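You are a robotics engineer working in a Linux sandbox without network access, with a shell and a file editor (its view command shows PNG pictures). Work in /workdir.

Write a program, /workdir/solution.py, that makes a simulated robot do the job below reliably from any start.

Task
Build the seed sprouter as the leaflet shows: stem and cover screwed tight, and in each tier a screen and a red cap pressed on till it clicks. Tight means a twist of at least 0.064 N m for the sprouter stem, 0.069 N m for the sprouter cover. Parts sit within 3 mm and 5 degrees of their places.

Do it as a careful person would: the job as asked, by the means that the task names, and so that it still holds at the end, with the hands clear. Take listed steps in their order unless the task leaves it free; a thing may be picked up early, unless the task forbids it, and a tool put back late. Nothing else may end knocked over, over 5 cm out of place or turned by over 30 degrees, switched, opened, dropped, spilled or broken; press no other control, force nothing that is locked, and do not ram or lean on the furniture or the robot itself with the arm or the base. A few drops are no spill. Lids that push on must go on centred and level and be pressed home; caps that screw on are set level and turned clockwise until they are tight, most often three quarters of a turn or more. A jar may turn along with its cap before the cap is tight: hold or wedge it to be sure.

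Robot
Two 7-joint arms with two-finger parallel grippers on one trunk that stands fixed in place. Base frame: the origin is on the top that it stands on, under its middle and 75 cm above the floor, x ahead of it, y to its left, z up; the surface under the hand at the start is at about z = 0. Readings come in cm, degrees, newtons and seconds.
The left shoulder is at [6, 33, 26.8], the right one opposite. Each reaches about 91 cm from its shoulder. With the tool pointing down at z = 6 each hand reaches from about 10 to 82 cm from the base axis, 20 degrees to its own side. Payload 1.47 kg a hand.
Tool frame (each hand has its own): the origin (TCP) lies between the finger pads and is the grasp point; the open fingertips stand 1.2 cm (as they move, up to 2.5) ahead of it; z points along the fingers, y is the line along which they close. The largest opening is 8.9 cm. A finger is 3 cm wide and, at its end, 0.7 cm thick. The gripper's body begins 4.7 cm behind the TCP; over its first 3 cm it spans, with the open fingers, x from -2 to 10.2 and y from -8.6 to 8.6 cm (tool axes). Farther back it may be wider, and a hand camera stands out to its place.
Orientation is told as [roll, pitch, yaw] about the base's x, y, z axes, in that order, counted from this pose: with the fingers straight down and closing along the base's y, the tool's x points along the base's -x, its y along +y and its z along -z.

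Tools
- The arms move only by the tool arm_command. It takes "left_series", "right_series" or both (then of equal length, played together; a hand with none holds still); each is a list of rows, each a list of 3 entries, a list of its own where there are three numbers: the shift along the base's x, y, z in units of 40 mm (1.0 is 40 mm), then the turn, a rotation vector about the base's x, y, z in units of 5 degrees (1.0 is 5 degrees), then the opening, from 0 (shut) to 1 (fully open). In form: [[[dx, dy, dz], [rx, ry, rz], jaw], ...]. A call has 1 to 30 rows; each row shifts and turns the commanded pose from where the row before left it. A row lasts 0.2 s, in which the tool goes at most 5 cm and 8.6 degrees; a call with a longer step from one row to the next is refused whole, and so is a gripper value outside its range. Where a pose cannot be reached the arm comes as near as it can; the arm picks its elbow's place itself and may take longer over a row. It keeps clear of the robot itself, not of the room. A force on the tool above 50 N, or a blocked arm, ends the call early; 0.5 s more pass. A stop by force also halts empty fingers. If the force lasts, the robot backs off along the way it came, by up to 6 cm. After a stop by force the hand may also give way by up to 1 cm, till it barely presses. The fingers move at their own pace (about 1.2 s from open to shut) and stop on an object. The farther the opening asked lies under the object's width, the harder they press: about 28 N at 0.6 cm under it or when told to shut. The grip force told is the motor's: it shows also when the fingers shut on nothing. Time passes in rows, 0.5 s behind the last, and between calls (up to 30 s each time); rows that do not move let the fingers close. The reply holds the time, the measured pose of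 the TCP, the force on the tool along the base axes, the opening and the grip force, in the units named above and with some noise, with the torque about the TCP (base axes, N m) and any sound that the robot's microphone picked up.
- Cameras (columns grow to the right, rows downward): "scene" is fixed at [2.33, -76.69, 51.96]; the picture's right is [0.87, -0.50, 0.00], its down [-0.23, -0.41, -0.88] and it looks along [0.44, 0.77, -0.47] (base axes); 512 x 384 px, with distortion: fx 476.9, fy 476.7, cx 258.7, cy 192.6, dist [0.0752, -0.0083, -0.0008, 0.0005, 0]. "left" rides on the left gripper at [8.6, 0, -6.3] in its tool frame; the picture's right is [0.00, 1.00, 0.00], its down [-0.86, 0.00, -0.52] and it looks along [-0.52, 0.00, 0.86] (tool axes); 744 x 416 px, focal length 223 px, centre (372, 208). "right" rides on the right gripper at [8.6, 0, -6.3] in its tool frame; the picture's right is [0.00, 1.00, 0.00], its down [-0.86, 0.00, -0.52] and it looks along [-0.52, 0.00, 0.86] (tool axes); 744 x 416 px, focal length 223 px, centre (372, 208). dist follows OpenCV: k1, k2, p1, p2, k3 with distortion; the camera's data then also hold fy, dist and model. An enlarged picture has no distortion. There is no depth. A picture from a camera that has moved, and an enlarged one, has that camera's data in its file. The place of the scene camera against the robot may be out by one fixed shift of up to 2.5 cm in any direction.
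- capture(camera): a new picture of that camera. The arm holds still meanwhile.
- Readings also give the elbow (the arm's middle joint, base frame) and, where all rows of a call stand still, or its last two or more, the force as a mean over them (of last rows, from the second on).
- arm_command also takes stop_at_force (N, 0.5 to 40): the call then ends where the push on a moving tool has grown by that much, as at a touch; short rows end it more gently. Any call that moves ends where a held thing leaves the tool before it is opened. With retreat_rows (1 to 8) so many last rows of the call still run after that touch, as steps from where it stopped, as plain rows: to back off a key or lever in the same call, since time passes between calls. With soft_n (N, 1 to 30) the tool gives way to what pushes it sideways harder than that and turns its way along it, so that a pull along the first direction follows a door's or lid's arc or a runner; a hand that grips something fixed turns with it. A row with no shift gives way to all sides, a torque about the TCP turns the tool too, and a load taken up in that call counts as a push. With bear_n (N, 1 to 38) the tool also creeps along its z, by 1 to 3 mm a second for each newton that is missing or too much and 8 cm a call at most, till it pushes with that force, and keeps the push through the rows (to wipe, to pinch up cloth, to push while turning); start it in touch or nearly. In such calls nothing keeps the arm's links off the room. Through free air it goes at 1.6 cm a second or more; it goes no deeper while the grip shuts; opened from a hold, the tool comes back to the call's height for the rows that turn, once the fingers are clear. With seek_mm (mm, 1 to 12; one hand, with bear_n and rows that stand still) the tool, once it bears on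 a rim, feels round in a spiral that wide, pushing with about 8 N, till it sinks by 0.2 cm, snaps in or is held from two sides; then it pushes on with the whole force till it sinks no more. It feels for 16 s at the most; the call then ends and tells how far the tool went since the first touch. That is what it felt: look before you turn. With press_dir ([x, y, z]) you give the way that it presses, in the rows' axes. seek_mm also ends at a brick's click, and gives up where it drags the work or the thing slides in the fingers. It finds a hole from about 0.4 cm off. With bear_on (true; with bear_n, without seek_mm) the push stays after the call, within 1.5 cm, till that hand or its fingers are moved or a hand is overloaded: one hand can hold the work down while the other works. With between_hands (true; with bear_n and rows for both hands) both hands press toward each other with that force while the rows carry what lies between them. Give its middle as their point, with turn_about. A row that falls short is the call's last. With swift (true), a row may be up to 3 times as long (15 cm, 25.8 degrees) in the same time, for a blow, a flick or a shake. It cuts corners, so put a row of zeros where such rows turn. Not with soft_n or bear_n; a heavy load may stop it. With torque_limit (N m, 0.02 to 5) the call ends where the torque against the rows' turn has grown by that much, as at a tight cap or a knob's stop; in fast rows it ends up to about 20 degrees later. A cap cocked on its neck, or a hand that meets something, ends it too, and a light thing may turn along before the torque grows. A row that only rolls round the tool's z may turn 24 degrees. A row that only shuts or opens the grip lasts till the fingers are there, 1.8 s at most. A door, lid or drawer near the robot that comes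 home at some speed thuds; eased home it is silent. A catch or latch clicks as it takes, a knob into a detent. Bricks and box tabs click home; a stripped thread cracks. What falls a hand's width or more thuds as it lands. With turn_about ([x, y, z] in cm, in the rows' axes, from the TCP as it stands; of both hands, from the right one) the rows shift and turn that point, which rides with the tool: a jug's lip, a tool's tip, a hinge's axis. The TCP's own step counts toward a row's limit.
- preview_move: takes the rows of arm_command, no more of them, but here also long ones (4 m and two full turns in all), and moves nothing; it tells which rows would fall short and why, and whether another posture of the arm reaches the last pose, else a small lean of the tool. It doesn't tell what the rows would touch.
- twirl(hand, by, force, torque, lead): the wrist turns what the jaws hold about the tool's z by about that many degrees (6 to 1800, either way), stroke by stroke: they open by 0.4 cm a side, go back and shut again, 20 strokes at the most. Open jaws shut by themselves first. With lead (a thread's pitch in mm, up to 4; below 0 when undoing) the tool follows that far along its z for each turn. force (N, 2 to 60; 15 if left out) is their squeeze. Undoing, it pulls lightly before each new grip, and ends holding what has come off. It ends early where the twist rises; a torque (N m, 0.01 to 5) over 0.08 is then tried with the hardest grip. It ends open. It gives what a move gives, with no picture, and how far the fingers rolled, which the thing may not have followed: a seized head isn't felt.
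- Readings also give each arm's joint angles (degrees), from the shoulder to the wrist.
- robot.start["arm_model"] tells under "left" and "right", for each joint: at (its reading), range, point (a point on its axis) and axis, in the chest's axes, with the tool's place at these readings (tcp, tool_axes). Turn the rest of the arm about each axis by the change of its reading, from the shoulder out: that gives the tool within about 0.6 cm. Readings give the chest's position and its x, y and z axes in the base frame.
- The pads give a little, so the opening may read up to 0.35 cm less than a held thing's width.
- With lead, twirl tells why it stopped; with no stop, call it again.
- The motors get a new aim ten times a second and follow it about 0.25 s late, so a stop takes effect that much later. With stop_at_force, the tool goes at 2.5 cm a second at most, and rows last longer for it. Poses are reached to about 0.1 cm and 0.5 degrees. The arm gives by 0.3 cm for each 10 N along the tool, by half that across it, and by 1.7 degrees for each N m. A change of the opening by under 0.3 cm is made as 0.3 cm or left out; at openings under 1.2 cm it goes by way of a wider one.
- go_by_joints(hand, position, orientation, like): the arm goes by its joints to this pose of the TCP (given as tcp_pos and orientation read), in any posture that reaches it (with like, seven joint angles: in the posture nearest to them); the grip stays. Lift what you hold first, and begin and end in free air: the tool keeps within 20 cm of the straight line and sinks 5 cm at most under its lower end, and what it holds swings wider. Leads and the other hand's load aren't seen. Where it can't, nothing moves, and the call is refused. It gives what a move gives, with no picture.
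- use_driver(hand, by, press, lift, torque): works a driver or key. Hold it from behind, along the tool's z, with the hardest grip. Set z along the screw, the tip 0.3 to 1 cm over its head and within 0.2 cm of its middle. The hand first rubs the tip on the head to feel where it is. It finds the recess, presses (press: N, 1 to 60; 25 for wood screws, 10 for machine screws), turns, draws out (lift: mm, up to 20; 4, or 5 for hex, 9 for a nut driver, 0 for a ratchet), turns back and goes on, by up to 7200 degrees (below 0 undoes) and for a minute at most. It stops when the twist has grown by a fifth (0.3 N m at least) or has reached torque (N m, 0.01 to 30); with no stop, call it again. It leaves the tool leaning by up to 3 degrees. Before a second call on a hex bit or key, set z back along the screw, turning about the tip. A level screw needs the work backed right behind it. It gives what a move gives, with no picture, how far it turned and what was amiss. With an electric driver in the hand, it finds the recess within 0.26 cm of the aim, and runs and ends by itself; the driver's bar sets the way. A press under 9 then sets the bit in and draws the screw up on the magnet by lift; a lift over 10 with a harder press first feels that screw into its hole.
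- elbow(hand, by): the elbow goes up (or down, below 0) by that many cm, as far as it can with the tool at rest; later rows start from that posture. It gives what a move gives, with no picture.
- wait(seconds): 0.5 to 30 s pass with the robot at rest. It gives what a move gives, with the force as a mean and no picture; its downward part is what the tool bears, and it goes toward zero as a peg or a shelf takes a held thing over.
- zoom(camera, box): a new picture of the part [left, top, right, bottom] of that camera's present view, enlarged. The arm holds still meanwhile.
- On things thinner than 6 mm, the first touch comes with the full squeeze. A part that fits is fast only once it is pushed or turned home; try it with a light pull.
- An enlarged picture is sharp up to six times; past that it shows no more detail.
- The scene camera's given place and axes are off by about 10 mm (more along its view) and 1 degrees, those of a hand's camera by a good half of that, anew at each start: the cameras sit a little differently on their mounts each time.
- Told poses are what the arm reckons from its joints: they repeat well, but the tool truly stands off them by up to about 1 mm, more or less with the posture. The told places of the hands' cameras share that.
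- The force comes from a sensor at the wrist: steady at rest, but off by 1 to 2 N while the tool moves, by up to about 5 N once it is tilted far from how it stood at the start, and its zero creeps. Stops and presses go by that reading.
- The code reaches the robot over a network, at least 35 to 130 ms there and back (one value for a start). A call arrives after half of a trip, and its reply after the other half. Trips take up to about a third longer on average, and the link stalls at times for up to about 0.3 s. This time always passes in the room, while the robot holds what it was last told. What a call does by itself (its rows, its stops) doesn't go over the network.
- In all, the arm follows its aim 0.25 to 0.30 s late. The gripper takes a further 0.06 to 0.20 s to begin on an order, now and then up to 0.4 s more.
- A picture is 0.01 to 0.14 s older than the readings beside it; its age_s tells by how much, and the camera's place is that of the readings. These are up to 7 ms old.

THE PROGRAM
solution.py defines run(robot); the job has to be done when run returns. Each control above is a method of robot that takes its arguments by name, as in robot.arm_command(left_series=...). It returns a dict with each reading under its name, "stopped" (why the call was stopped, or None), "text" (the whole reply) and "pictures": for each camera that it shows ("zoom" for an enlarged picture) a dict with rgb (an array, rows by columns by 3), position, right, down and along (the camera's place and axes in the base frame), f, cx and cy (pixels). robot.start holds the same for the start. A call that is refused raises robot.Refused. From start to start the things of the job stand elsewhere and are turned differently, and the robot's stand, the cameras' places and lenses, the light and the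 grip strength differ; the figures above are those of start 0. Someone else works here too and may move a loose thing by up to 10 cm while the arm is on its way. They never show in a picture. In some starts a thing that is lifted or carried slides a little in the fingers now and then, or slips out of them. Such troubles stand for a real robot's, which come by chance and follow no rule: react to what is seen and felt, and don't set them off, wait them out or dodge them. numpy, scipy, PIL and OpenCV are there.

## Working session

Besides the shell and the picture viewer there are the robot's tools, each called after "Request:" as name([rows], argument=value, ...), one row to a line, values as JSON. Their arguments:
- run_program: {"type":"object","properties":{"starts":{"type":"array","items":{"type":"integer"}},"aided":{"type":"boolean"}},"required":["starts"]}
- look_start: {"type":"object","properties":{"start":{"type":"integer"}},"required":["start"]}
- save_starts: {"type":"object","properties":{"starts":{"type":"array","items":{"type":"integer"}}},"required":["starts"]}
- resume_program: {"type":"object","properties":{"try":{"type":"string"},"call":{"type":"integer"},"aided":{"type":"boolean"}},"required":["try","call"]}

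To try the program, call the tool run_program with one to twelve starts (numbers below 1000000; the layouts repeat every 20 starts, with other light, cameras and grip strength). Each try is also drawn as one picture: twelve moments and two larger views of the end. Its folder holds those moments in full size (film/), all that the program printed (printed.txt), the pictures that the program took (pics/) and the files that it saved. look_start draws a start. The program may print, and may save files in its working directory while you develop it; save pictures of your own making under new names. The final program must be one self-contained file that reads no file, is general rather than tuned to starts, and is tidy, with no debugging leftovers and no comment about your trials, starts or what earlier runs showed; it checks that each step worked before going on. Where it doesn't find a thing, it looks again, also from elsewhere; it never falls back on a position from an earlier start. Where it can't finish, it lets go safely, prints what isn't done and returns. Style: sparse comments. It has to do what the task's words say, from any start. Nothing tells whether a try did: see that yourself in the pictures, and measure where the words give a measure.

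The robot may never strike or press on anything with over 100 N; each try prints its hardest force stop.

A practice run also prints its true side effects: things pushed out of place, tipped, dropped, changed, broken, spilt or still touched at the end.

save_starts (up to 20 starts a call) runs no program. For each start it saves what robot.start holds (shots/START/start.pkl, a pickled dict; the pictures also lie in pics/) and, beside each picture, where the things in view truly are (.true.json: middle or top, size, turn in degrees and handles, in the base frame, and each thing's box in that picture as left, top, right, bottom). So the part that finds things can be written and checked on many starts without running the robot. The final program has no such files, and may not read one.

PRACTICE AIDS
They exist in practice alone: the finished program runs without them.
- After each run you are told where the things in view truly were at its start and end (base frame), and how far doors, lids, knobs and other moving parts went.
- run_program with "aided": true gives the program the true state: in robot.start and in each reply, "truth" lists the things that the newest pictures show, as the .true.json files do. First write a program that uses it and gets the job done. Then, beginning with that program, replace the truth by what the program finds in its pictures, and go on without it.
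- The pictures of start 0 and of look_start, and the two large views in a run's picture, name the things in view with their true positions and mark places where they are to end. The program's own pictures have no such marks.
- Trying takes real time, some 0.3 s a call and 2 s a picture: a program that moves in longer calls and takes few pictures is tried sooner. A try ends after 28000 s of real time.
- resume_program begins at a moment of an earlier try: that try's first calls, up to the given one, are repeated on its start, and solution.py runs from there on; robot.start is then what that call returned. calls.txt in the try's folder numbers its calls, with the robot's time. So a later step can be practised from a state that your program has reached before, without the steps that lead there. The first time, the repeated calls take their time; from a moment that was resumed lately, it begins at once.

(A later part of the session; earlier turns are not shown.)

```bash
cd /workdir && ls && wc -l src/* dev/* && cat dev/build.sh && cat src/a_geom.py src/b_vision.py
```

```text
dev
dev.txt
pics
runs
shots
solution.py
src
start0
  103 src/a_geom.py
  240 src/b_vision.py
  273 src/c_find.py
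  204 src/d_arm.py
   78 src/e_bench.py
  514 src/f_job.py
   44 dev/ba.py
    5 dev/build.sh
    3 dev/ctx.sh
    5 dev/ed.py
   29 dev/ex.py
   69 dev/ex2.py
   26 dev/ex3.py
   68 dev/geo.py
   50 dev/lib.py
   24 dev/marks.py
    8 dev/mont.py
   56 dev/mounts.pkl
   18 dev/nudges.py
   43 dev/plan.py
    3 dev/seg.sh
   14 dev/turns.py
   90 dev/z_dev.py
 1967 total
#!/bin/bash
cd /workdir
cat src/*.py > solution.py
if [ "$1" != final ]; then cat dev/z_dev.py >> solution.py; fi
python3 -m pyflakes solution.py 2>/dev/null; python3 -c "exec(open('solution.py').read())" && wc -l solution.py
"""Builds the seed sprouter: stem, three times tier, screen and cap, then the cover.

Lengths are in cm and angles in degrees. Poses are 4 x 4 matrices. A part's z is its axis, its
origin the middle of its lower end, and its x points to its spigot or to the hole for it.
"""
import cv2
import numpy as np
from numpy.linalg import inv, norm
from scipy.optimize import least_squares
from scipy.spatial.transform import Rotation

SIDES = {"left": 1, "right": -1}
DOWN = np.diag([-1.0, 1.0, -1.0])
UP = np.array([0.0, 0.0, 1.0])


def spin(vector):
    return Rotation.from_rotvec(vector, degrees=True).as_matrix()


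def rotvec(matrix):
    return Rotation.from_matrix(matrix).as_rotvec(degrees=True)


def frame(position=(0, 0, 0), axes=np.eye(3)):
    pose = np.eye(4)
    pose[:3, :3], pose[:3, 3] = axes, position
    return pose


def apply(pose, points):
    return np.asarray(points) @ pose[:3, :3].T + pose[:3, 3]


def shifted(pose, by):
    return frame(by) @ pose


def raised(pose, by):
    return shifted(pose, UP * by)


def turned(pose, angle):
    return pose @ frame(axes=spin(UP * angle))


def pointing(yaw, tilt=0.0):
    """Tool axes, fingers down; the camera lies toward yaw + 180 and a tilt raises it."""
    return spin(UP * yaw) @ spin([0, tilt, 0]) @ DOWN


def wrap(angle):
    return (angle + 180) % 360 - 180


def bearing(vector):
    return np.degrees(np.arctan2(vector[1], vector[0]))


def heading(angle):
    return np.array([np.cos(np.radians(angle)), np.sin(np.radians(angle)), 0.0])


def unit(vector):
    return vector / np.maximum(norm(vector, axis=-1, keepdims=True), 1e-9)


def swing(axis):
    """The shortest rotation vector that takes the vertical to this axis."""
    cross = np.cross(UP, axis) + [1e-12, 0, 0]
    return cross / norm(cross) * np.degrees(np.arctan2(norm(cross), axis[2]))


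def lean(pose):
    return norm(swing(pose[:3, 2]))


def apart(a, b):
    return norm(a[:2, 3] - b[:2, 3])


def circle(r, z, count=24):
    angle = np.arange(count) * 2 * np.pi / count
    return np.c_[r * np.cos(angle), r * np.sin(angle), np.full(count, z)]


def between(a, b, share):
    turn = rotvec(b[:3, :3] @ a[:3, :3].T)
    return frame(a[:3, 3] + share * (b - a)[:3, 3], spin(share * turn) @ a[:3, :3])


def difference(a, b):
    """How far two poses lie apart, in cm and in degrees."""
    return norm((b - a)[:3, 3]), norm(rotvec(b[:3, :3] @ a[:3, :3].T))


def crossing(*lines):
    """Where lines, each through two points, come closest, and by how much they miss each other."""
    across = [np.eye(3) - np.outer(unit(b - a), unit(b - a)) for a, b in lines]
    point = np.linalg.solve(sum(across), sum(m @ a for m, (a, _) in zip(across, lines)))
    return point, sum(norm(m @ (a - point)) for m, (a, _) in zip(across, lines))


class Shape:
    """A turned part: circular edges (r, z), outer walls (r, z0, z1), opaque rings (r0, r1, z0, z1)."""

    def __init__(self, circles, walls=(), rings=()):
        self.circles, self.walls, self.rings = list(circles), list(walls), list(rings)
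        self.radius = max(r for r, _ in self.circles)
        self.height = max(z for _, z in self.circles)

    def carrying(self, other, z):
        return Shape(self.circles + [(r, a + z) for r, a in other.circles],
                     self.walls + [(r, a + z, b + z) for r, a, b in other.walls],
                     self.rings + [(r, s, a + z, b + z) for r, s, a, b in other.rings])

    def surface(self):
        """Points on the part and straight below it."""
        loops = self.circles + [(r, top) for r0, r1, _, top in self.rings for r in np.arange(r1, max(r0, 0), -0.7)]
        return np.concatenate([circle(r, z, int(8 + 12 * r)) for r, top in loops for z in np.arange(top, -0.01, -1)])

    def outline(self, eye):
        """Short strokes, nine points each, along the edges that show from eye."""
        along = np.linspace(-0.45, 0.45, 9)
        strokes = []
        for r, z in self.circles:
            count = int(14 + 7 * r)
            angle = (np.arange(count)[:, None] + along) * 2 * np.pi / count
            strokes.append(np.stack([r * np.cos(angle), r * np.sin(angle), z + 0 * angle], -1))
        for r, low, high in self.walls:
            if norm(eye[:2]) > 1.5 * r:
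                count = int(4 + 2 * (high - low))
                z = low + (np.arange(count)[:, None] + 0.5 + along) * (high - low) / count
                for side in (-1, 1):
                    graze = bearing(eye) + side * np.degrees(np.arccos(r / norm(eye[:2])))
                    strokes.append(r * heading(graze) + z[..., None] * UP)
        strokes = np.concatenate(strokes)
        middle = strokes[:, 4]
        ray = middle[:, None] + unit(eye - middle)[:, None] * np.arange(0.12, 14, 0.12)[:, None]
        r, z = norm(ray[..., :2], axis=-1), ray[..., 2]
        for r0, r1, z0, z1 in self.rings:
            hit = (r > r0 + 0.02) & (r < r1 - 0.02) & (z > z0 + 0.02) & (z < z1 - 0.02)
            keep = ~hit.any(1)
            strokes, r, z = strokes[keep], r[keep], z[keep]
        return strokes


BASE = Shape([(6.5, 2.8), (6.29, 3.0), (5.08, 3.0), (4.69, 1.38), (1.2, 3.0), (1.6, 1.3), (6.5, 1.59), (6.5, 2.06)],
             rings=[(-1, 6.5, 0, 1.3), (5.0, 6.5, 0, 2.8), (5.08, 6.3, 0, 3.0), (-1, 1.2, 0, 3.0),
                    (-1, 0.3, 0, 4.2)])
STEM = Shape([(0.7, 0.13), (0.7, 8.72), (0.49, 9.0), (0.3, 10.1), (0.2, 10.2)], [(0.7, 0.2, 8.6), (0.3, 9.1, 10.0)],
             [(-1, 0.7, 0, 8.7), (-1, 0.5, 0, 9.0), (-1, 0.3, 0, 10.1)])
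TIER = Shape([(5.5, 3.0), (5.245, 3.0), (5.25, 0.28), (5.5, 0.1), (1.2, 2.84), (0.75, 3.0), (1.2, 0.3)])
SCREEN = Shape([(4.98, 0.3), (1.63, 2.17), (1.27, 2.18), (1.64, 0.3)],
               rings=[(1.27, 4.98, 0, 0.3), (1.27, 1.63, 0, 2.17)])
COVER = Shape([(5.6, 0.3), (1.48, 2.82), (1.2, 3.1), (1.48, 1.65)],
              rings=[(-1, 5.6, 0, 0.3), (-1, 1.48, 1.65, 2.82), (-1, 1.2, 0, 3.1)])
CAP = Shape([(0.8, 0.0), (0.47, 0.0), (0.8, 1.8), (0.6, 2.0)], [(0.8, 0.1, 1.7)],
            [(-1, 0.8, 0, 1.8), (-1, 0.68, 0, 2.0)])

CAMERA = frame([8.6, 0, -6.3], np.array([[0, 1, 0], [-0.856, 0, -0.517], [-0.517, 0, 0.856]]).T)
FOCAL, PICTURE = 222.8, np.array([744, 416])
WIDEST = 8.9


def finger_reach(opening):
    return 2.5 - 1.3 * max(0, (opening - 3.5) / (WIDEST - 3.5)) ** 1.7


def finger_boxes(opening):
    """The pads, their backs and the knuckles, as low and high corners in the tool frame."""
    half, tip = opening / 2, finger_reach(opening)
    boxes = []
    for x, thick, z0, z1 in ((1.55, 0.7, tip - 3.9, tip), (1.1, 1.4, -4.7, tip - 1.4), (1.7, 3.2, -4.7, tip - 3.6)):
        boxes += [[(-x, half, z0), (x, half + thick, z1)], [(-x, -half - thick, z0), (x, -half, z1)]]
    return np.array(boxes + [[(-2.1, -6, -12), (2.1, 6, -4.7)]])


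class View:
    """A picture from a hand camera, with the tool's pose and the camera's mount."""

    def __init__(self, picture, tool, mount, opening):
        self.rgb = picture["rgb"].astype(np.float32)
        self.smooth = cv2.GaussianBlur(self.rgb, (0, 0), 0.8)
        self.f, self.centre = picture["f"], np.array([picture["cx"], picture["cy"]]) - 0.5
        self.size = np.array(self.rgb.shape[1::-1])
        self.tool, self.mount, self.opening = tool, mount, opening

    @property
    def eye(self):
        return self.tool @ self.mount

    def project(self, points):
        local = apply(inv(self.eye), points)
        return local[..., :2] / np.maximum(local[..., 2:], 0.1) * self.f + self.centre

    def on_level(self, pixel, z):
        eye = self.eye
        ray = eye[:3, :3] @ np.r_[(np.asarray(pixel) - self.centre) / self.f, 1]
        return eye[:3, 3] + ray * (z - eye[2, 3]) / min(ray[2], -1e-3)

    def scale(self, point):
        return self.f / max(apply(inv(self.eye), point)[2], 1.0)

    def sample(self, pixels):
        grid = pixels.reshape(-1, pixels.shape[-2], 2).astype(np.float32)
        colours = cv2.remap(self.smooth, grid, None, cv2.INTER_LINEAR, borderMode=cv2.BORDER_REPLICATE)
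        return colours.reshape(pixels.shape[:-1] + (3,))

    def colours(self, points):
        return self.sample(self.project(points))

    def shows(self, points, margin=0.06):
        """Which points lie in the picture and not behind the gripper."""
        pixels = self.project(points)
        seen = ((pixels > 3) & (pixels < self.size - 4)).all(-1)
        start = self.mount[:3, 3]
        step = apply(inv(self.tool), points) - start + 1e-9
        for low, high in finger_boxes(self.opening):
            a, b = (low - margin - start) / step, (high + margin - start) / step
            enter, leave = np.minimum(a, b).max(-1), np.maximum(a, b).min(-1)
            seen &= (enter > leave) | (enter > 1)
        return seen


class Edges:
    """The edges that a view shows near a posed shape's outline: up to four across each stroke."""

    def __init__(self, view, shape, pose, reach):
        self.view = view
        strokes = apply(pose, shape.outline(apply(inv(pose), view.eye[:3, 3])))
        self.total = len(strokes)
        strokes = strokes[view.shows(strokes).all(1)]
        self.points = strokes[:, 4]
        self.offset = self.weight = np.zeros((0, 4))
        self.pixels = self.normal = np.zeros((0, 2))
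        if not len(strokes):
            return
        pixels = view.project(strokes)
        normal = unit(np.gradient(pixels, axis=1))[..., ::-1] * [1, -1]
        self.pixels, self.normal = pixels[:, 4], normal[:, 4]
        steps = np.arange(-np.ceil(reach) - 1.5, np.ceil(reach) + 1.6, 0.5)
        profile = view.sample(pixels[:, :, None] + normal[:, :, None] * steps[:, None]).mean(1)
        slope = norm(profile[:, 4:] - profile[:, :-4], axis=-1) / 2
        grain = min(2 * np.percentile(slope, 15), 0.8)
        before, here, after = slope[:, :-2], slope[:, 1:-1], slope[:, 2:]
        strength = np.where((here > before) & (here >= after), np.maximum(here - grain, 0), 0)
        offset = steps[3:-3] + 0.25 * (before - after) / np.minimum(before + after - 2 * here, -1e-6)
        best = np.argsort(-strength, axis=1)[:, :4]
        strength = np.take_along_axis(strength, best, 1)
        self.offset, self.weight = np.take_along_axis(offset, best, 1), strength / (strength + 2)

    def jacobian(self, pivot):
        """Pixels across each stroke for a shift (cm) and a turn (degrees) about the pivot."""
        eye = self.view.eye
        local = apply(inv(eye), self.points)
        depth = local[:, 2:]
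        pull = np.c_[self.normal, -(self.normal * local[:, :2]).sum(1, keepdims=True) / depth]
        pull = pull * self.view.f / depth @ eye[:3, :3].T
        return np.c_[pull, np.radians(np.cross(self.points - pivot, pull))]

    def matched(self, blur=1.2):
        fit = self.weight * np.exp(-0.5 * (self.offset / blur) ** 2)
        best = fit.argmax(1)[:, None]
        return np.take_along_axis(self.offset, best, 1)[:, 0], np.take_along_axis(fit, best, 1)[:, 0]


def freedom(shift, turn=(0, 0, 0), axes=np.eye(3)):
    """The spread that a fit may use: shifts along these axes and turns about them."""
    return np.kron(np.eye(2), axes) * np.r_[shift, turn]


def best_step(jacobian, offset, weight, start, spread):
    """The pose step, in units of its prior spread, that puts most strokes on an edge."""
    rng = np.random.default_rng(0)
    size = len(start)
    jacobian, offset, weight = (a.astype(np.float32) for a in (jacobian, offset, weight))

    def fits(steps, blur):
        miss = (steps.astype(np.float32) @ jacobian.T)[..., None] - offset
        return weight * np.exp(-0.5 * np.minimum(miss / np.float32(blur), 8) ** 2)

    def score(steps, blur):
        return fits(steps, blur).max(-1).sum(-1) - 0.5 * ((steps + start) ** 2).sum(-1)

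    def polish(step, blur):
        for blur in (2 * blur, 1.5 * blur, blur, blur, blur):
            fit = fits(step[None], blur)[0]
            pick = np.arange(len(fit)), fit.argmax(1)
            gain = jacobian.T * fit[pick] / blur ** 2
            step = np.linalg.solve(gain @ jacobian + np.eye(size), gain @ offset[pick] - start)
        return step

    steps = np.zeros((1, size))
    if spread:
        steps = rng.normal(size=(1200, size)) * spread
        for _ in range(5):
            blur = max(1.0, 0.3 * (steps @ jacobian.T).std(0).mean())
            steps = steps[np.argsort(-score(steps, blur))[:30]]
            kick = np.linalg.cholesky(np.cov(steps.T) + 1e-6 * np.eye(size))
            kept = steps
            steps = np.r_[kept, np.repeat(kept, 15, 0) + rng.normal(size=(450, size)) @ kick.T * 0.5]
        steps = np.r_[kept[:8], np.zeros((1, size))]
    steps = np.array([polish(step, 0.8) for step in steps])
    return steps[score(steps, 0.8).argmax()]


def fit(views, shape, guess, spread):
    """Moves a shape onto its edges in the views. Gives its pose and the share of it that matches."""
    pose, state = guess, np.zeros(6)
    centre = UP * shape.height / 2
    for search in (1.0, 0.2, 0, 0):
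        pivot = apply(pose, centre)
        size = norm(spread[:3], axis=0).max() + 0.5 * np.radians(norm(spread[3:], axis=0).max()) * shape.height
        edges = [Edges(v, shape, pose, 3 + 2.2 * search * size * v.scale(pivot)) for v in views]
        if sum(len(e.points) for e in edges) < 12:
            return pose, 0.0
        step = best_step(np.concatenate([e.jacobian(pivot) for e in edges]) @ spread,
                         np.concatenate([e.offset for e in edges]),
                         np.concatenate([e.weight for e in edges]), state, search)
        state += step
        move = spread @ step
        pose = frame(pivot + move[:3], spin(move[3:])) @ shifted(pose, -pivot)
    match = np.concatenate([Edges(v, shape, pose, 3).matched()[1] for v in views])
    return pose, float(match.sum() / max(len(match), 12))


def calibrate(views, poses, level):
    """The camera's mount from the poses, in several views, of the base at this level. Also the base and the misfit."""
    seen = [inv(view.eye) @ pose @ frame(2.5 * UP) for view, pose in zip(views, poses)]

    def mount(x):
        return CAMERA @ frame(x[:3], spin(x[3:6]))

    def misses(x):
        placed = [view.tool @ mount(x) @ pose for view, pose in zip(views, seen)]
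        return np.concatenate([np.r_[(p[:3, 3] - x[6:]) / 0.04, swing(p[:3, 2])[:2] / 0.15] for p in placed]
                              + [x[:6] / 0.7, [(x[8] - 2.5 - level) / 0.03]])

    result = least_squares(misses, np.r_[np.zeros(6), apply(poses[0], 2.5 * UP)])
    return mount(result.x), frame(result.x[6:] - 2.5 * UP), np.sqrt(np.mean(result.fun ** 2))
```

```bash
cd /workdir && cat src/c_find.py
```

```text
SHAPES = {"base": BASE, "stem": STEM, "tier": TIER, "screen": SCREEN, "cap": CAP, "cover": COVER}
BOARD_TOP, BOARD_TRIM = 0.9, 1.05
SPIGOT_RADIUS, SPIGOT_TOP = 3.6, 1.6
CELL = 0.125
AREA = np.stack(np.meshgrid(np.arange(8, 66, CELL), np.arange(-44, 44, CELL), [0.0], indexing="ij"), -1)[:, :, 0]


def redness(rgb):
    r, g, b = np.moveaxis(rgb, -1, 0)
    return (r - g - np.abs(g - b)) / (r + 20)


def greenness(rgb):
    return (rgb[..., 1] - rgb[..., ::2].max(-1)) / (rgb[..., 1] + 20)


def whiteness(rgb):
    return rgb.min(-1) / 255


def top_view(view, z):
    """The work area at one height, seen from straight above, and where it shows."""
    shown = view.shows(AREA[::4, ::4] + z * UP, 0.2).astype(np.uint8)
    shown = cv2.resize(cv2.erode(shown, np.ones((3, 3))), AREA.shape[1::-1], interpolation=cv2.INTER_NEAREST)
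    return view.colours(AREA + z * UP), shown > 0


def peaks(score, floor, count):
    top = (score >= cv2.dilate(score, np.ones((17, 17)))) & (score > floor)
    return AREA[top][np.argsort(-score[top])[:count]]


class Board:
    """The blue board's rectangle, and the zone behind it where the leaflet leans."""

    def __init__(self, views):
        blue, shown = 0, 1e-3
        for view in views:
            rgb, seen = top_view(view, BOARD_TOP)
            blue = blue + seen * (rgb[..., 2] > 0.85 * rgb[..., :2].max(-1)) * (rgb[..., 0] < rgb[..., 1])
            shown = shown + seen
        blue = blue / shown
        rows = self.longest(blue.mean(1) > 0.3 * blue.mean(1).max())
        columns = self.longest(blue[rows[0]:rows[1] + 1].mean(0) > 0.1)
        self.low = AREA[rows[0], columns[0], :2] - BOARD_TRIM
        self.high = AREA[rows[1], columns[1], :2] + BOARD_TRIM

    @staticmethod
    def longest(flags):
        ends = np.flatnonzero(np.diff(np.r_[0, flags, 0])).reshape(-1, 2)
        return ends[np.diff(ends).argmax()] - [0, 1] if len(ends) else (0, 0)

    def outside(self, points):
        return np.maximum(self.low - points[..., :2], points[..., :2] - self.high).max(-1)

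    def level(self, point):
        return BOARD_TOP * (self.outside(point) < 0)

    def before_leaflet(self, points):
        ahead = (self.high[0] + 2.5 - points[..., 0]) * 0.92 + 0.39 * points[..., 2]
        return np.maximum(np.maximum(ahead, np.abs(points[..., 1]) - 27), points[..., 2] - 28)

    def resting(self, point, radius):
        """Poses that a disc may lie in here: flat, or tipped over the board's near or far edge."""
        poses = [frame(point * [1, 1, 0] + self.level(point) * UP)]
        for over, way in ((self.low[0] - point[0], -1), (point[0] - self.high[0], 1)):
            if -0.7 < over < radius:
                angle = np.arctan2(BOARD_TOP, radius + over)
                poses.append(frame([point[0], point[1], radius * np.sin(angle)], spin([0, way * np.degrees(angle), 0])))
        return poses


def on_table(spot, board):
    return board.before_leaflet(spot) > 0.5 and 11 < spot[0] < 65 and abs(spot[1]) < 42


def ring_scores(view, z, radii):
    """How well a circular edge of each radius fits round each spot of the work area."""
    rgb, shown = top_view(view, z)
    gx, gy = (cv2.Sobel(rgb, cv2.CV_32F, *order) / 8 for order in ((0, 1), (1, 0)))
    power = (gx ** 2 + gy ** 2).sum(-1)
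    damp = shown / (power + 4 * np.median(power) + 0.1)
    cosine, sine = (gx ** 2 - gy ** 2).sum(-1) * damp, 2 * (gx * gy).sum(-1) * damp
    offsets = np.arange(-7, 7.01, CELL)
    plane = offsets[:, None] + 1j * offsets
    for radius in radii:
        ring = np.exp(-0.5 * ((np.abs(plane) - radius) / 0.13) ** 2)
        ring = ring / ring.sum() * np.exp(2j * np.angle(plane))
        yield (cv2.filter2D(cosine.astype(np.float32), -1, ring.real, borderType=cv2.BORDER_CONSTANT)
               + cv2.filter2D(sine.astype(np.float32), -1, ring.imag, borderType=cv2.BORDER_CONSTANT))


def looks_like(view, kind, pose):
    """Whether the colours at this pose are those of the kind of part."""
    def colours(r, z):
        points = apply(pose, circle(r, z))
        return view.colours(points)[view.shows(points)]

    plate, outer = colours(3.8, 0.4), colours(5.7, 3.0)
    if len(plate) < 10:
        return False
    green = np.mean(greenness(plate) > 0.08)
    if kind == "screen":
        return green > 0.6
    if kind == "base":
        return len(outer) > 8 and np.mean((outer[:, 0] > outer[:, 2]) & (whiteness(outer) > 0.4)) > 0.45
    knob = colours(0.6, 3.1)
    knob = len(knob) > 0 and np.median(greenness(knob)) > 0.08
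    return green < 0.3 and knob == (kind == "cover")


def best_fit(views, shape, guesses, spread):
    return max((fit(views, shape, guess, spread) for guess in guesses), key=lambda found: found[1])


def find_discs(view, board):
    screen, cover, floor = ring_scores(view, 0.9, (4.98, 5.6, 5.35))
    base, rim = ring_scores(view, 3.7, (6.5, 5.37))
    scores = {"base": base, "screen": screen, "cover": cover,
              "tier": (rim + cv2.dilate(floor, np.ones((5, 5)))) / 2}
    for kind, score in scores.items():
        for spot in peaks(score, 0.12, 6):
            guesses = board.resting(spot, SHAPES[kind].radius)
            if on_table(spot, board) and looks_like(view, kind, guesses[0]):
                pose, match = best_fit([view], SHAPES[kind], guesses, freedom((0.35, 0.35, 0.3), (1.5, 1.5, 0)))
                yield kind, pose, match


def lying(middle, direction, shape):
    """The pose of a rod that lies with its upper end toward this bearing."""
    return frame(middle, spin(UP * direction) @ spin([0, 90, 0])) @ frame(-UP * shape.height / 2)


def is_lying(pose):
    return 45 < lean(pose) < 135


def middle_of(pose, shape):
    return apply(pose, UP * shape.height / 2)


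def red_spots(view, z):
    """Middles of red patches of about a cap's size, taken to lie at this height."""
    mask = cv2.morphologyEx((redness(view.smooth) > 0.33).astype(np.uint8), cv2.MORPH_CLOSE, np.ones((3, 3)))
    _, _, stats, middles = cv2.connectedComponentsWithStats(mask)
    for area, pixel in zip(stats[1:, cv2.CC_STAT_AREA], middles[1:]):
        spot = view.on_level(pixel, z)
        if 1.2 < area / view.scale(spot) ** 2 < 6.5:
            yield pixel


def find_caps(view, board):
    for pixel in red_spots(view, 1.2):
        spot = view.on_level(pixel, 0.8 + board.level(view.on_level(pixel, 1.2)))
        if on_table(spot, board) and view.shows(spot + circle(1.2, 0)).all():
            yield "cap", lying(spot, 0, CAP), float(redness(view.colours(spot + circle(0.4, 0))).mean())


def bar_score(white, direction, length):
    """How much whiter a bar of the stem's width is than the ground on either side of it."""
    offsets = np.arange(-5, 5.01, CELL)
    plane = (offsets[:, None] + 1j * offsets) * np.exp(-1j * np.radians(direction))
    means = []
    for side in (0, -1.3, 1.3):
        strip = ((np.abs(plane.real) < length / 2) & (np.abs(plane.imag - side) < 0.3)).astype(np.float32)
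        means.append(cv2.filter2D(white, -1, strip / strip.sum()))
    return means[0] - np.maximum(means[1], means[2])


def find_standing_stem(views, board):
    spots = AREA[::2, ::2]
    scores = []
    for view in views:
        across = np.cross(unit((spots - view.eye[:3, 3]) * [1, 1, 0]), UP)
        score = 0
        for z in np.arange(1.5, 9.6, 1.0):
            middle, left, right = (whiteness(view.colours(spots + z * UP + s * across)) for s in (0, -1.15, 1.15))
            score = score + np.clip(middle - np.maximum(left, right), -0.1, 0.15) / 9
        scores.append(np.where(view.shows(spots) & view.shows(spots + 10 * UP), score, 1))
    score = np.min(scores, axis=0) * ((np.array(scores) < 1).sum(0) > 1) * (board.before_leaflet(spots) > 1)
    score = cv2.GaussianBlur(cv2.resize(score.astype(np.float32), AREA.shape[1::-1]), (0, 0), 1)
    for spot in peaks(score, 0.02, 4):
        guess = frame(spot + board.level(spot) * UP)
        fits = [fit([view], STEM, guess, freedom((0.25, 0.25, 0.1), (0.3, 0.3, 0)))
                for view in views if view.shows(np.array([spot, spot + 10 * UP])).all()]
        if fits:
            yield "stem", max(fits, key=lambda found: found[1])[0], np.mean([match for _, match in fits])


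def find_lying_stem(view, board):
    rgb, shown = top_view(view, 1.3)
    directions = np.arange(0, 180, 7.5)
    scores = np.array([bar_score(whiteness(rgb), direction, 8.5) for direction in directions])
    for spot in peaks(scores.max(0) * shown * (board.before_leaflet(AREA) > 0), 0.06, 3):
        row, column = np.round((spot - AREA[0, 0])[:2] / CELL).astype(int)
        direction = directions[scores[:, row, column].argmax()]
        guesses = [lying(spot + 0.6 * heading(way) + (board.level(spot) + 0.7) * UP, way, STEM)
                   for way in (direction, direction + 180)]
        yield ("stem",) + best_fit([view], STEM, guesses, freedom((0.5, 0.5, 0.3), (2, 2, 3)))


def behind_stack(view, point, base, height):
    sight = np.linspace(point, view.eye[:3, 3], 80) - base[:3, 3]
    return np.any((norm(sight[:, :2], axis=1) < 5) & (sight[:, 2] < height))


def find_parts(views, board, base, height):
    """The base, and the loose parts by kind, the surest first. height is that of the stack on the base."""
    parts = {kind: [] for kind in SHAPES}

    def collect(found, floor, gap, rivals):
        for kind, pose, match in sorted(found, key=lambda item: -item[2]):
            if match > floor and all(apart(pose, other) > gap for rival in rivals for other in parts[rival]):
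                parts[kind].append(pose)

    discs = ("base", "tier", "screen", "cover")
    collect([found for view in views for found in find_discs(view, board)], 0.33, 5, discs)
    base = (parts["base"] + [base])[0]
    collect([found for view in views for found in find_caps(view, board)
             if not behind_stack(view, middle_of(found[1], CAP), base, height)], 0, 1.2, ["cap"])
    if height < STEM.height:
        collect(find_standing_stem(views, board), 0.55, 5, discs + ("stem",))
        if not parts["stem"]:
            collect([found for view in views for found in find_lying_stem(view, board)], 0.5, 2, ["stem"])
    del parts["base"]
    return base, {kind: [pose for pose in poses if apart(pose, base) > 6.5 or is_lying(pose)]
                  for kind, poses in parts.items()}


def spigot_score(view, tops):
    """High where a small white ring with a dark bore lies."""
    bore, ring = (view.colours(tops[:, None] + circle(r, 0, 12)).mean(-1) for r in (0.09, 0.27))
    return (np.sort(ring, 1)[:, :8].mean(1) - bore.mean(1)) / (ring.mean(1) + 30) * view.shows(tops)


def hole_score(view, middles):
    """High where a round gap lies in the green plate."""
    inner, outer = (view.colours(middles[:, None] + circle(r, 0, 16)) for r in (0.42, 0.64))
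    step = np.clip(greenness(outer) - greenness(inner), -0.1, 0.4)
    return step.mean(1) * (np.median(greenness(inner), axis=1) < 0.15) * view.shows(middles)


def find_mark(view, kind, pose, within=180, floor=0.05):
    """Turns a tier's or screen's pose so that its x points to the spigot or hole. None if unseen."""
    angles = np.arange(-within, within, 0.5)
    ring = SPIGOT_RADIUS * np.array([heading(angle) for angle in angles])
    scorer, z = (spigot_score, SPIGOT_TOP) if kind == "tier" else (hole_score, 0.3)
    score = scorer(view, apply(pose, ring + z * UP))
    best = angles[score.argmax()]
    off = wrap(angles - best)
    if score.max() < score[np.abs(off) > 15].max(initial=0) + floor:
        return None
    weight = np.maximum(score - 0.6 * score.max(), 0) * (np.abs(off) < 8)
    return turned(pose, best + np.average(off, weights=weight))


def locate_cap(views, near, reach=2.5):
    """The pose of a cap that two views show within reach of this point, at about its height, or None."""
    rays = [[(view.eye[:3, 3], view.on_level(pixel, near[2])) for pixel in red_spots(view, near[2])] for view in views]
    middles = [crossing(first, second) for first in rays[0] for second in rays[1]]
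    middles = [middle for middle, miss in middles
               if miss < 0.6 and norm((middle - near)[:2]) < reach and -1.5 < middle[2] - near[2] < 3]
    if not middles:
        return None
    middle = min(middles, key=lambda middle: norm(middle - near))
    fits = [fit(views, CAP, lying(middle, direction, CAP), freedom((0.08, 0.08, 0.15), (0, 0, 9)))
            for direction in range(0, 360, 30)]
    fits += [fit(views, CAP, frame(middle, axes) @ frame(-UP), freedom((0.08, 0.08, 0.15), (1, 1, 0)))
             for axes in (np.eye(3), DOWN)]
    pose, match = max(fits, key=lambda found: found[1])
    return pose if match > 0.35 else None
```

```bash
cd /workdir && cat src/d_arm.py src/e_bench.py
```

```text
TRAVEL_HEIGHT = 23.0
WRIST = 24.7
BUMP = 7
THREAD_LEAD, TWIST, HOLD_DOWN = 1.1, 0.11, 8


class Trouble(Exception):
    """Something went wrong that a fresh look and another try may mend."""


def camera_side(tool):
    return bearing(tool[:3, 1]) + 90


class Arm:
    """One arm with its hand and camera. aim is the pose that it was last told to take."""

    def __init__(self, robot, name, readings):
        self.robot, self.name, self.side, self.readings = robot, name, SIDES[name], readings
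        self.shoulder = np.add(robot.start["arm_model"][name]["point"][0], robot.start["chest position"])
        self.aim, self.opening, self.mount = self.pose, WIDEST, CAMERA
        self.camera_shift = robot.start["pictures"][name]["position"] - (self.pose @ CAMERA)[:3, 3]
        self.parked, self.load, self.fastened = False, None, False
        self.out_of_reach = []

    def reading(self, name):
        return np.array(self.readings[f"{self.name}_{name}"])

    @property
    def pose(self):
        axes = Rotation.from_euler("xyz", self.reading("orientation"), degrees=True).as_matrix()
        return frame(self.reading("tcp_pos"), axes @ DOWN)

    @property
    def width(self):
        return float(self.reading("grip_width"))

    def call(self, control, **arguments):
        try:
            reply = getattr(self.robot, control)(**arguments)
        except self.robot.Refused as refusal:
            raise Trouble(f"{control} was refused: {refusal}")
        self.readings.update(reply)
        sounds = " ".join(line for line in reply["text"].splitlines() if line.startswith("heard"))
        self.fastened |= "snap" in sounds or "click" in sounds
        return reply

    def posture(self, tool):
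        """The wrist's bearing and distance from the shoulder, and the hand's roll against the arm."""
        wrist = tool[:3, 3] - WRIST * tool[:3, 2] - self.shoulder
        return bearing(wrist), wrist, wrap(camera_side(tool) - bearing(wrist))

    def ease(self, tool):
        """1 where the arm takes this pose with room to spare, 0 at the limit of its reach."""
        if any(apart(tool, pose) < 6 and difference(tool, pose)[1] < 35 for pose in self.out_of_reach):
            return -1
        _, wrist, roll = self.posture(tool)
        tip_camera_wrist = apply(tool, [(0, 0, 0), CAMERA[:3, 3], (0, 0, -WRIST)])[:, :2]
        own, other = (norm(tip_camera_wrist - self.shoulder[:2] * [1, side], axis=1) for side in (1, -1))
        gaps = np.r_[own - (13.5, 9.5, 19.5 if tool[2, 3] < 20 else 15), other - (20, 17, 22),
                     tip_camera_wrist[:2, 0] - (11, 5)]
        return min((158 - abs(roll)) / 40, gaps.min() / 6, (64 - norm(wrist)) / 8, 1)

    def play(self, poses, **options):
        rows = [[((b - a)[:3, 3] / 4).tolist(), (rotvec(b[:3, :3] @ a[:3, :3].T) / 5).tolist(), self.opening / WIDEST]
                for a, b in zip([self.aim] + poses, poses)]
        reply = self.call("arm_command", **{self.name + "_series": rows}, **options)
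        self.aim, self.parked = poses[-1], False
        return reply

    def move(self, goal, step=4.0, touch=None):
        """Goes straight to a pose, step cm a row. Tells whether a push of touch newtons ended the move."""
        start = self.aim
        distance, angle = difference(start, goal)
        count = int(max(distance / step, angle / 6)) + 1
        path = [between(start, goal, (i + 1) / count) for i in range(count)] + [goal]
        for first in range(0, len(path), 30):
            stopped = self.play(path[first:first + 30], **({"stop_at_force": touch} if touch else {}))["stopped"]
            if stopped and "as much as was asked" in stopped:
                line = (goal - start)[:3, 3]
                self.aim = between(start, goal, (self.pose - start)[:3, 3] @ line / (line @ line + 1e-9))
                return True
            if stopped:
                self.aim = self.pose
                raise Trouble(stopped)
        if not touch:
            self.check_arrival()
        return False

    def check_arrival(self):
        distance, angle = difference(self.pose, self.aim)
        if distance > 0.7 or angle > 3:
            self.out_of_reach.append(self.aim)
            self.aim = self.pose
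            raise Trouble(f"the {self.name} arm fell short of its aim")

    def approach(self, goal, step=0.5, allowance=0.0):
        """Goes gently to a pose. A touch is a fault, except within the allowance of it."""
        if not self.move(goal, step, BUMP):
            self.check_arrival()
        elif difference(self.aim, goal)[0] < allowance:
            self.move(raised(self.aim, 0.15))
        else:
            raise Trouble(f"the {self.name} hand met something on its way")

    def rise(self):
        if self.aim[2, 3] < TRAVEL_HEIGHT - 0.5:
            self.move(raised(self.aim, TRAVEL_HEIGHT - self.aim[2, 3]), 2.5)

    def travel(self, goal):
        """Goes over everything on the table, and ends at the goal or high above it."""
        self.rise()
        goal = raised(goal, max(TRAVEL_HEIGHT - goal[2, 3], 0))
        try:
            self.swing_to(goal)
        except Trouble:
            self.out_of_reach.append(goal)
            self.swing_to(frame([38, 22 * self.side, 30], pointing(180 - 20 * self.side)))
            self.swing_to(goal)
            self.out_of_reach.pop()

    def swing_to(self, goal):
        azimuth, _, roll = self.posture(goal)
        angles = Rotation.from_matrix(goal[:3, :3] @ DOWN).as_euler("xyz", degrees=True)
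        like = [-self.side * float(azimuth), -10, 0, 110, 0, 80, self.side * float(roll)]
        stopped = self.call("go_by_joints", hand=self.name, position=goal[:3, 3].tolist(),
                            orientation=angles.tolist(), like=like)["stopped"]
        self.aim, self.parked = self.pose if stopped else goal, False
        if stopped:
            raise Trouble(stopped)
        self.check_arrival()

    def park(self):
        if not self.parked:
            self.travel(frame([25, 55 * self.side, 35], pointing(-90 * self.side)))
            self.parked = True

    def grip(self, opening):
        if opening != self.opening:
            self.opening = opening
            self.play([self.aim])
        return self.width

    def release(self, opening):
        self.load = None
        self.grip(opening)

    def seek(self):
        """Feels round for the hole under the held part."""
        self.play([self.aim] * 6, bear_n=8, seek_mm=3, press_dir=[0, 0, -1])
        self.aim = raised(self.pose, -0.25)

    def press(self, force):
        """Presses down for a moment. Beyond what a touch stop allows, the arm's own force limit ends the push."""
        goal = raised(self.aim, -0.5 - 0.05 * force)
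        if force <= 40:
            self.move(goal, 0.15, force)
        else:
            self.play([between(self.aim, goal, (i + 1) / 25) for i in range(25)])
            self.aim = self.pose

    def roll_to(self, roll):
        start, turn = self.aim, self.posture(self.aim)[2] - roll
        angles = np.linspace(0, turn, int(abs(turn) / 15) + 2)
        self.play([turned(start, angle) for angle in np.r_[angles, turn]])

    def twirl(self):
        """Spins a threaded part down. Tells whether its twist has begun to rise."""
        stopped = self.call("twirl", hand=self.name, by=1800, lead=THREAD_LEAD)["stopped"]
        self.aim, self.opening = self.pose, self.width
        return bool(stopped)

    def tighten(self):
        """Twists the held part and bears on it, which keeps the base from turning along."""
        poses = [turned(self.aim, 2 * max(row - 3, 0)) for row in range(30)]
        stopped = self.play(poses, bear_n=HOLD_DOWN, torque_limit=TWIST)["stopped"]
        self.aim = self.pose if stopped else raised(self.pose, -0.3)
        self.fastened = bool(stopped) and "torque" in stopped

    def zoom(self, box):
        picture = self.call("zoom", camera=self.name, box=[int(edge) for edge in box])["pictures"]["zoom"]
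        axes = np.transpose([picture[axis] for axis in ("right", "down", "along")]) @ inv(CAMERA[:3, :3])
        axes = Rotation.from_matrix(axes).as_matrix()
        tool = frame(picture["position"] - self.camera_shift - axes @ CAMERA[:3, 3], axes)
        return View(picture, tool, self.mount, self.width)

    def look(self, pose, shape, margin=1.0):
        """An enlarged view of a shape at this pose."""
        points = apply(pose, np.concatenate([circle(r + margin, z + up * margin)
                                             for r, z in shape.circles for up in (-0.5, 0.5)]))
        local = apply(inv(self.pose @ self.mount), points)
        pixels = np.clip(local[:, :2] / np.maximum(local[:, 2:], 1) * FOCAL + PICTURE / 2, 0, PICTURE)
        half = np.maximum(np.ptp(pixels, axis=0) / 2, 35)
        middle = np.clip((pixels.min(0) + pixels.max(0)) / 2, half, PICTURE - half)
        return self.zoom(np.r_[middle - half, middle + half])

    def viewpoint(self, point, side, tilt=22, off=0, height=TRAVEL_HEIGHT):
        """The tool's pose, camera toward this side, from which the point lies off the picture's middle."""
        tool = frame(UP * height, pointing(side + 180, tilt))
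        eye = tool @ self.mount
        ray = tool[:3, :3] @ spin([0, off, 0]) @ self.mount[:3, 2]
        return shifted(tool, point - eye[:3, 3] - ray * (point[2] - eye[2, 3]) / ray[2])


SEQUENCE = ["stem"] + ["tier", "screen", "cap"] * 3 + ["cover"]
TIER_PITCH, STEM_TOP = 3.0, 13.2
SEATS = {"stem": 3.0, "tier": 3.0, "screen": 3.3, "cap": 3.6, "cover": 3.0}
TO_ROBOT = 180


def hand_boxes(opening):
    """The fingers, the camera, its bracket and the wrist."""
    return np.r_[finger_boxes(opening), [[(7, -2.5, -9), (10.2, 2.5, -4.7)], [(2, -2, -14), (10.2, 2, -8)],
                                         [(-5.5, -5, -30), (5, 5, -9)]]]


def room(tool, opening, points):
    """The least gap between the hand and these points."""
    local = apply(inv(tool), points)
    local = local[(np.abs(local[:, :2]) < 13).all(1)]
    return min(np.maximum(low - local, local - high).max(1).min(initial=3) for low, high in hand_boxes(opening))


class Bench:
    """What is known of the table: the board, the loose parts and the stack on the base."""

    def __init__(self, board, base):
        self.board, self.base = board, base
        self.parts = {}
        self.stack = []
        self.facing = TO_ROBOT

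    @property
    def level(self):
        return self.stack.count("cap")

    def wanted(self, kind):
        return SEQUENCE.count(kind) - self.stack.count(kind)

    def take(self, kind):
        """Takes the loose part of this kind that lies nearest to the base off the list."""
        poses = self.parts[kind]
        if not poses:
            raise Trouble(f"no loose {kind} was found")
        return poses.pop(int(np.argmin([apart(pose, self.base) for pose in poses[:self.wanted(kind)]])))

    def seat(self, kind):
        return SEATS[kind] + TIER_PITCH * self.level

    def place(self, kind):
        """Where the next part of this kind belongs."""
        facing = self.facing if kind in ("screen", "cap") else TO_ROBOT
        offset = SPIGOT_RADIUS * heading(facing) * (kind == "cap")
        return frame(self.base[:3, 3] + offset + UP * self.seat(kind), spin(UP * facing))

    def stack_shape(self):
        shape = BASE.carrying(STEM, SEATS["stem"]) if self.stack else BASE
        for kind, part in (("tier", TIER), ("screen", SCREEN)):
            if kind in self.stack:
                shape = shape.carrying(part, SEATS[kind] + TIER_PITCH * (self.stack.count(kind) - 1))
        return shape

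    def obstacles(self, floor):
        """Points on all that stands higher than the floor: parts, stack, peg, board, leaflet and robot."""
        low, high = self.board.low, self.board.high
        points = [apply(self.base, self.stack_shape().surface())]
        points += [apply(pose, SHAPES[kind].surface()) for kind, poses in self.parts.items() for pose in poses]
        points += [circle(7.5, z, 40) + [6, 33 * side, 0] for z in range(30) for side in (-1, 1)]
        points += [circle(0.3, z, 8) + [(low[0] + high[0]) / 2 + 9.5, 0, 0] for z in (1.3, 2.1)]
        points.append([(high[0] + 2.5 + 0.42 * z, y, z) for y in range(-26, 40) for z in range(28 if y < 19 else 8)])
        top = np.mgrid[low[0]:high[0]:75j, low[1]:high[1]:150j, BOARD_TOP:BOARD_TOP:1j].reshape(3, -1).T
        points = np.concatenate(points + [top[self.board.outside(top) > -2]])
        return points[points[:, 2] > floor + 0.45]

    def free_spots(self):
        """Spots on the board with the gap round each."""
        low, high = self.board.low + 6, self.board.high - 6
        spots = np.mgrid[low[0]:high[0]:7j, low[1]:high[1]:21j, BOARD_TOP:BOARD_TOP:1j].reshape(3, -1).T
        points = self.obstacles(0.6)
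        return [(spot, norm(points[:, :2] - spot[:2], axis=1).min()) for spot in spots]
```

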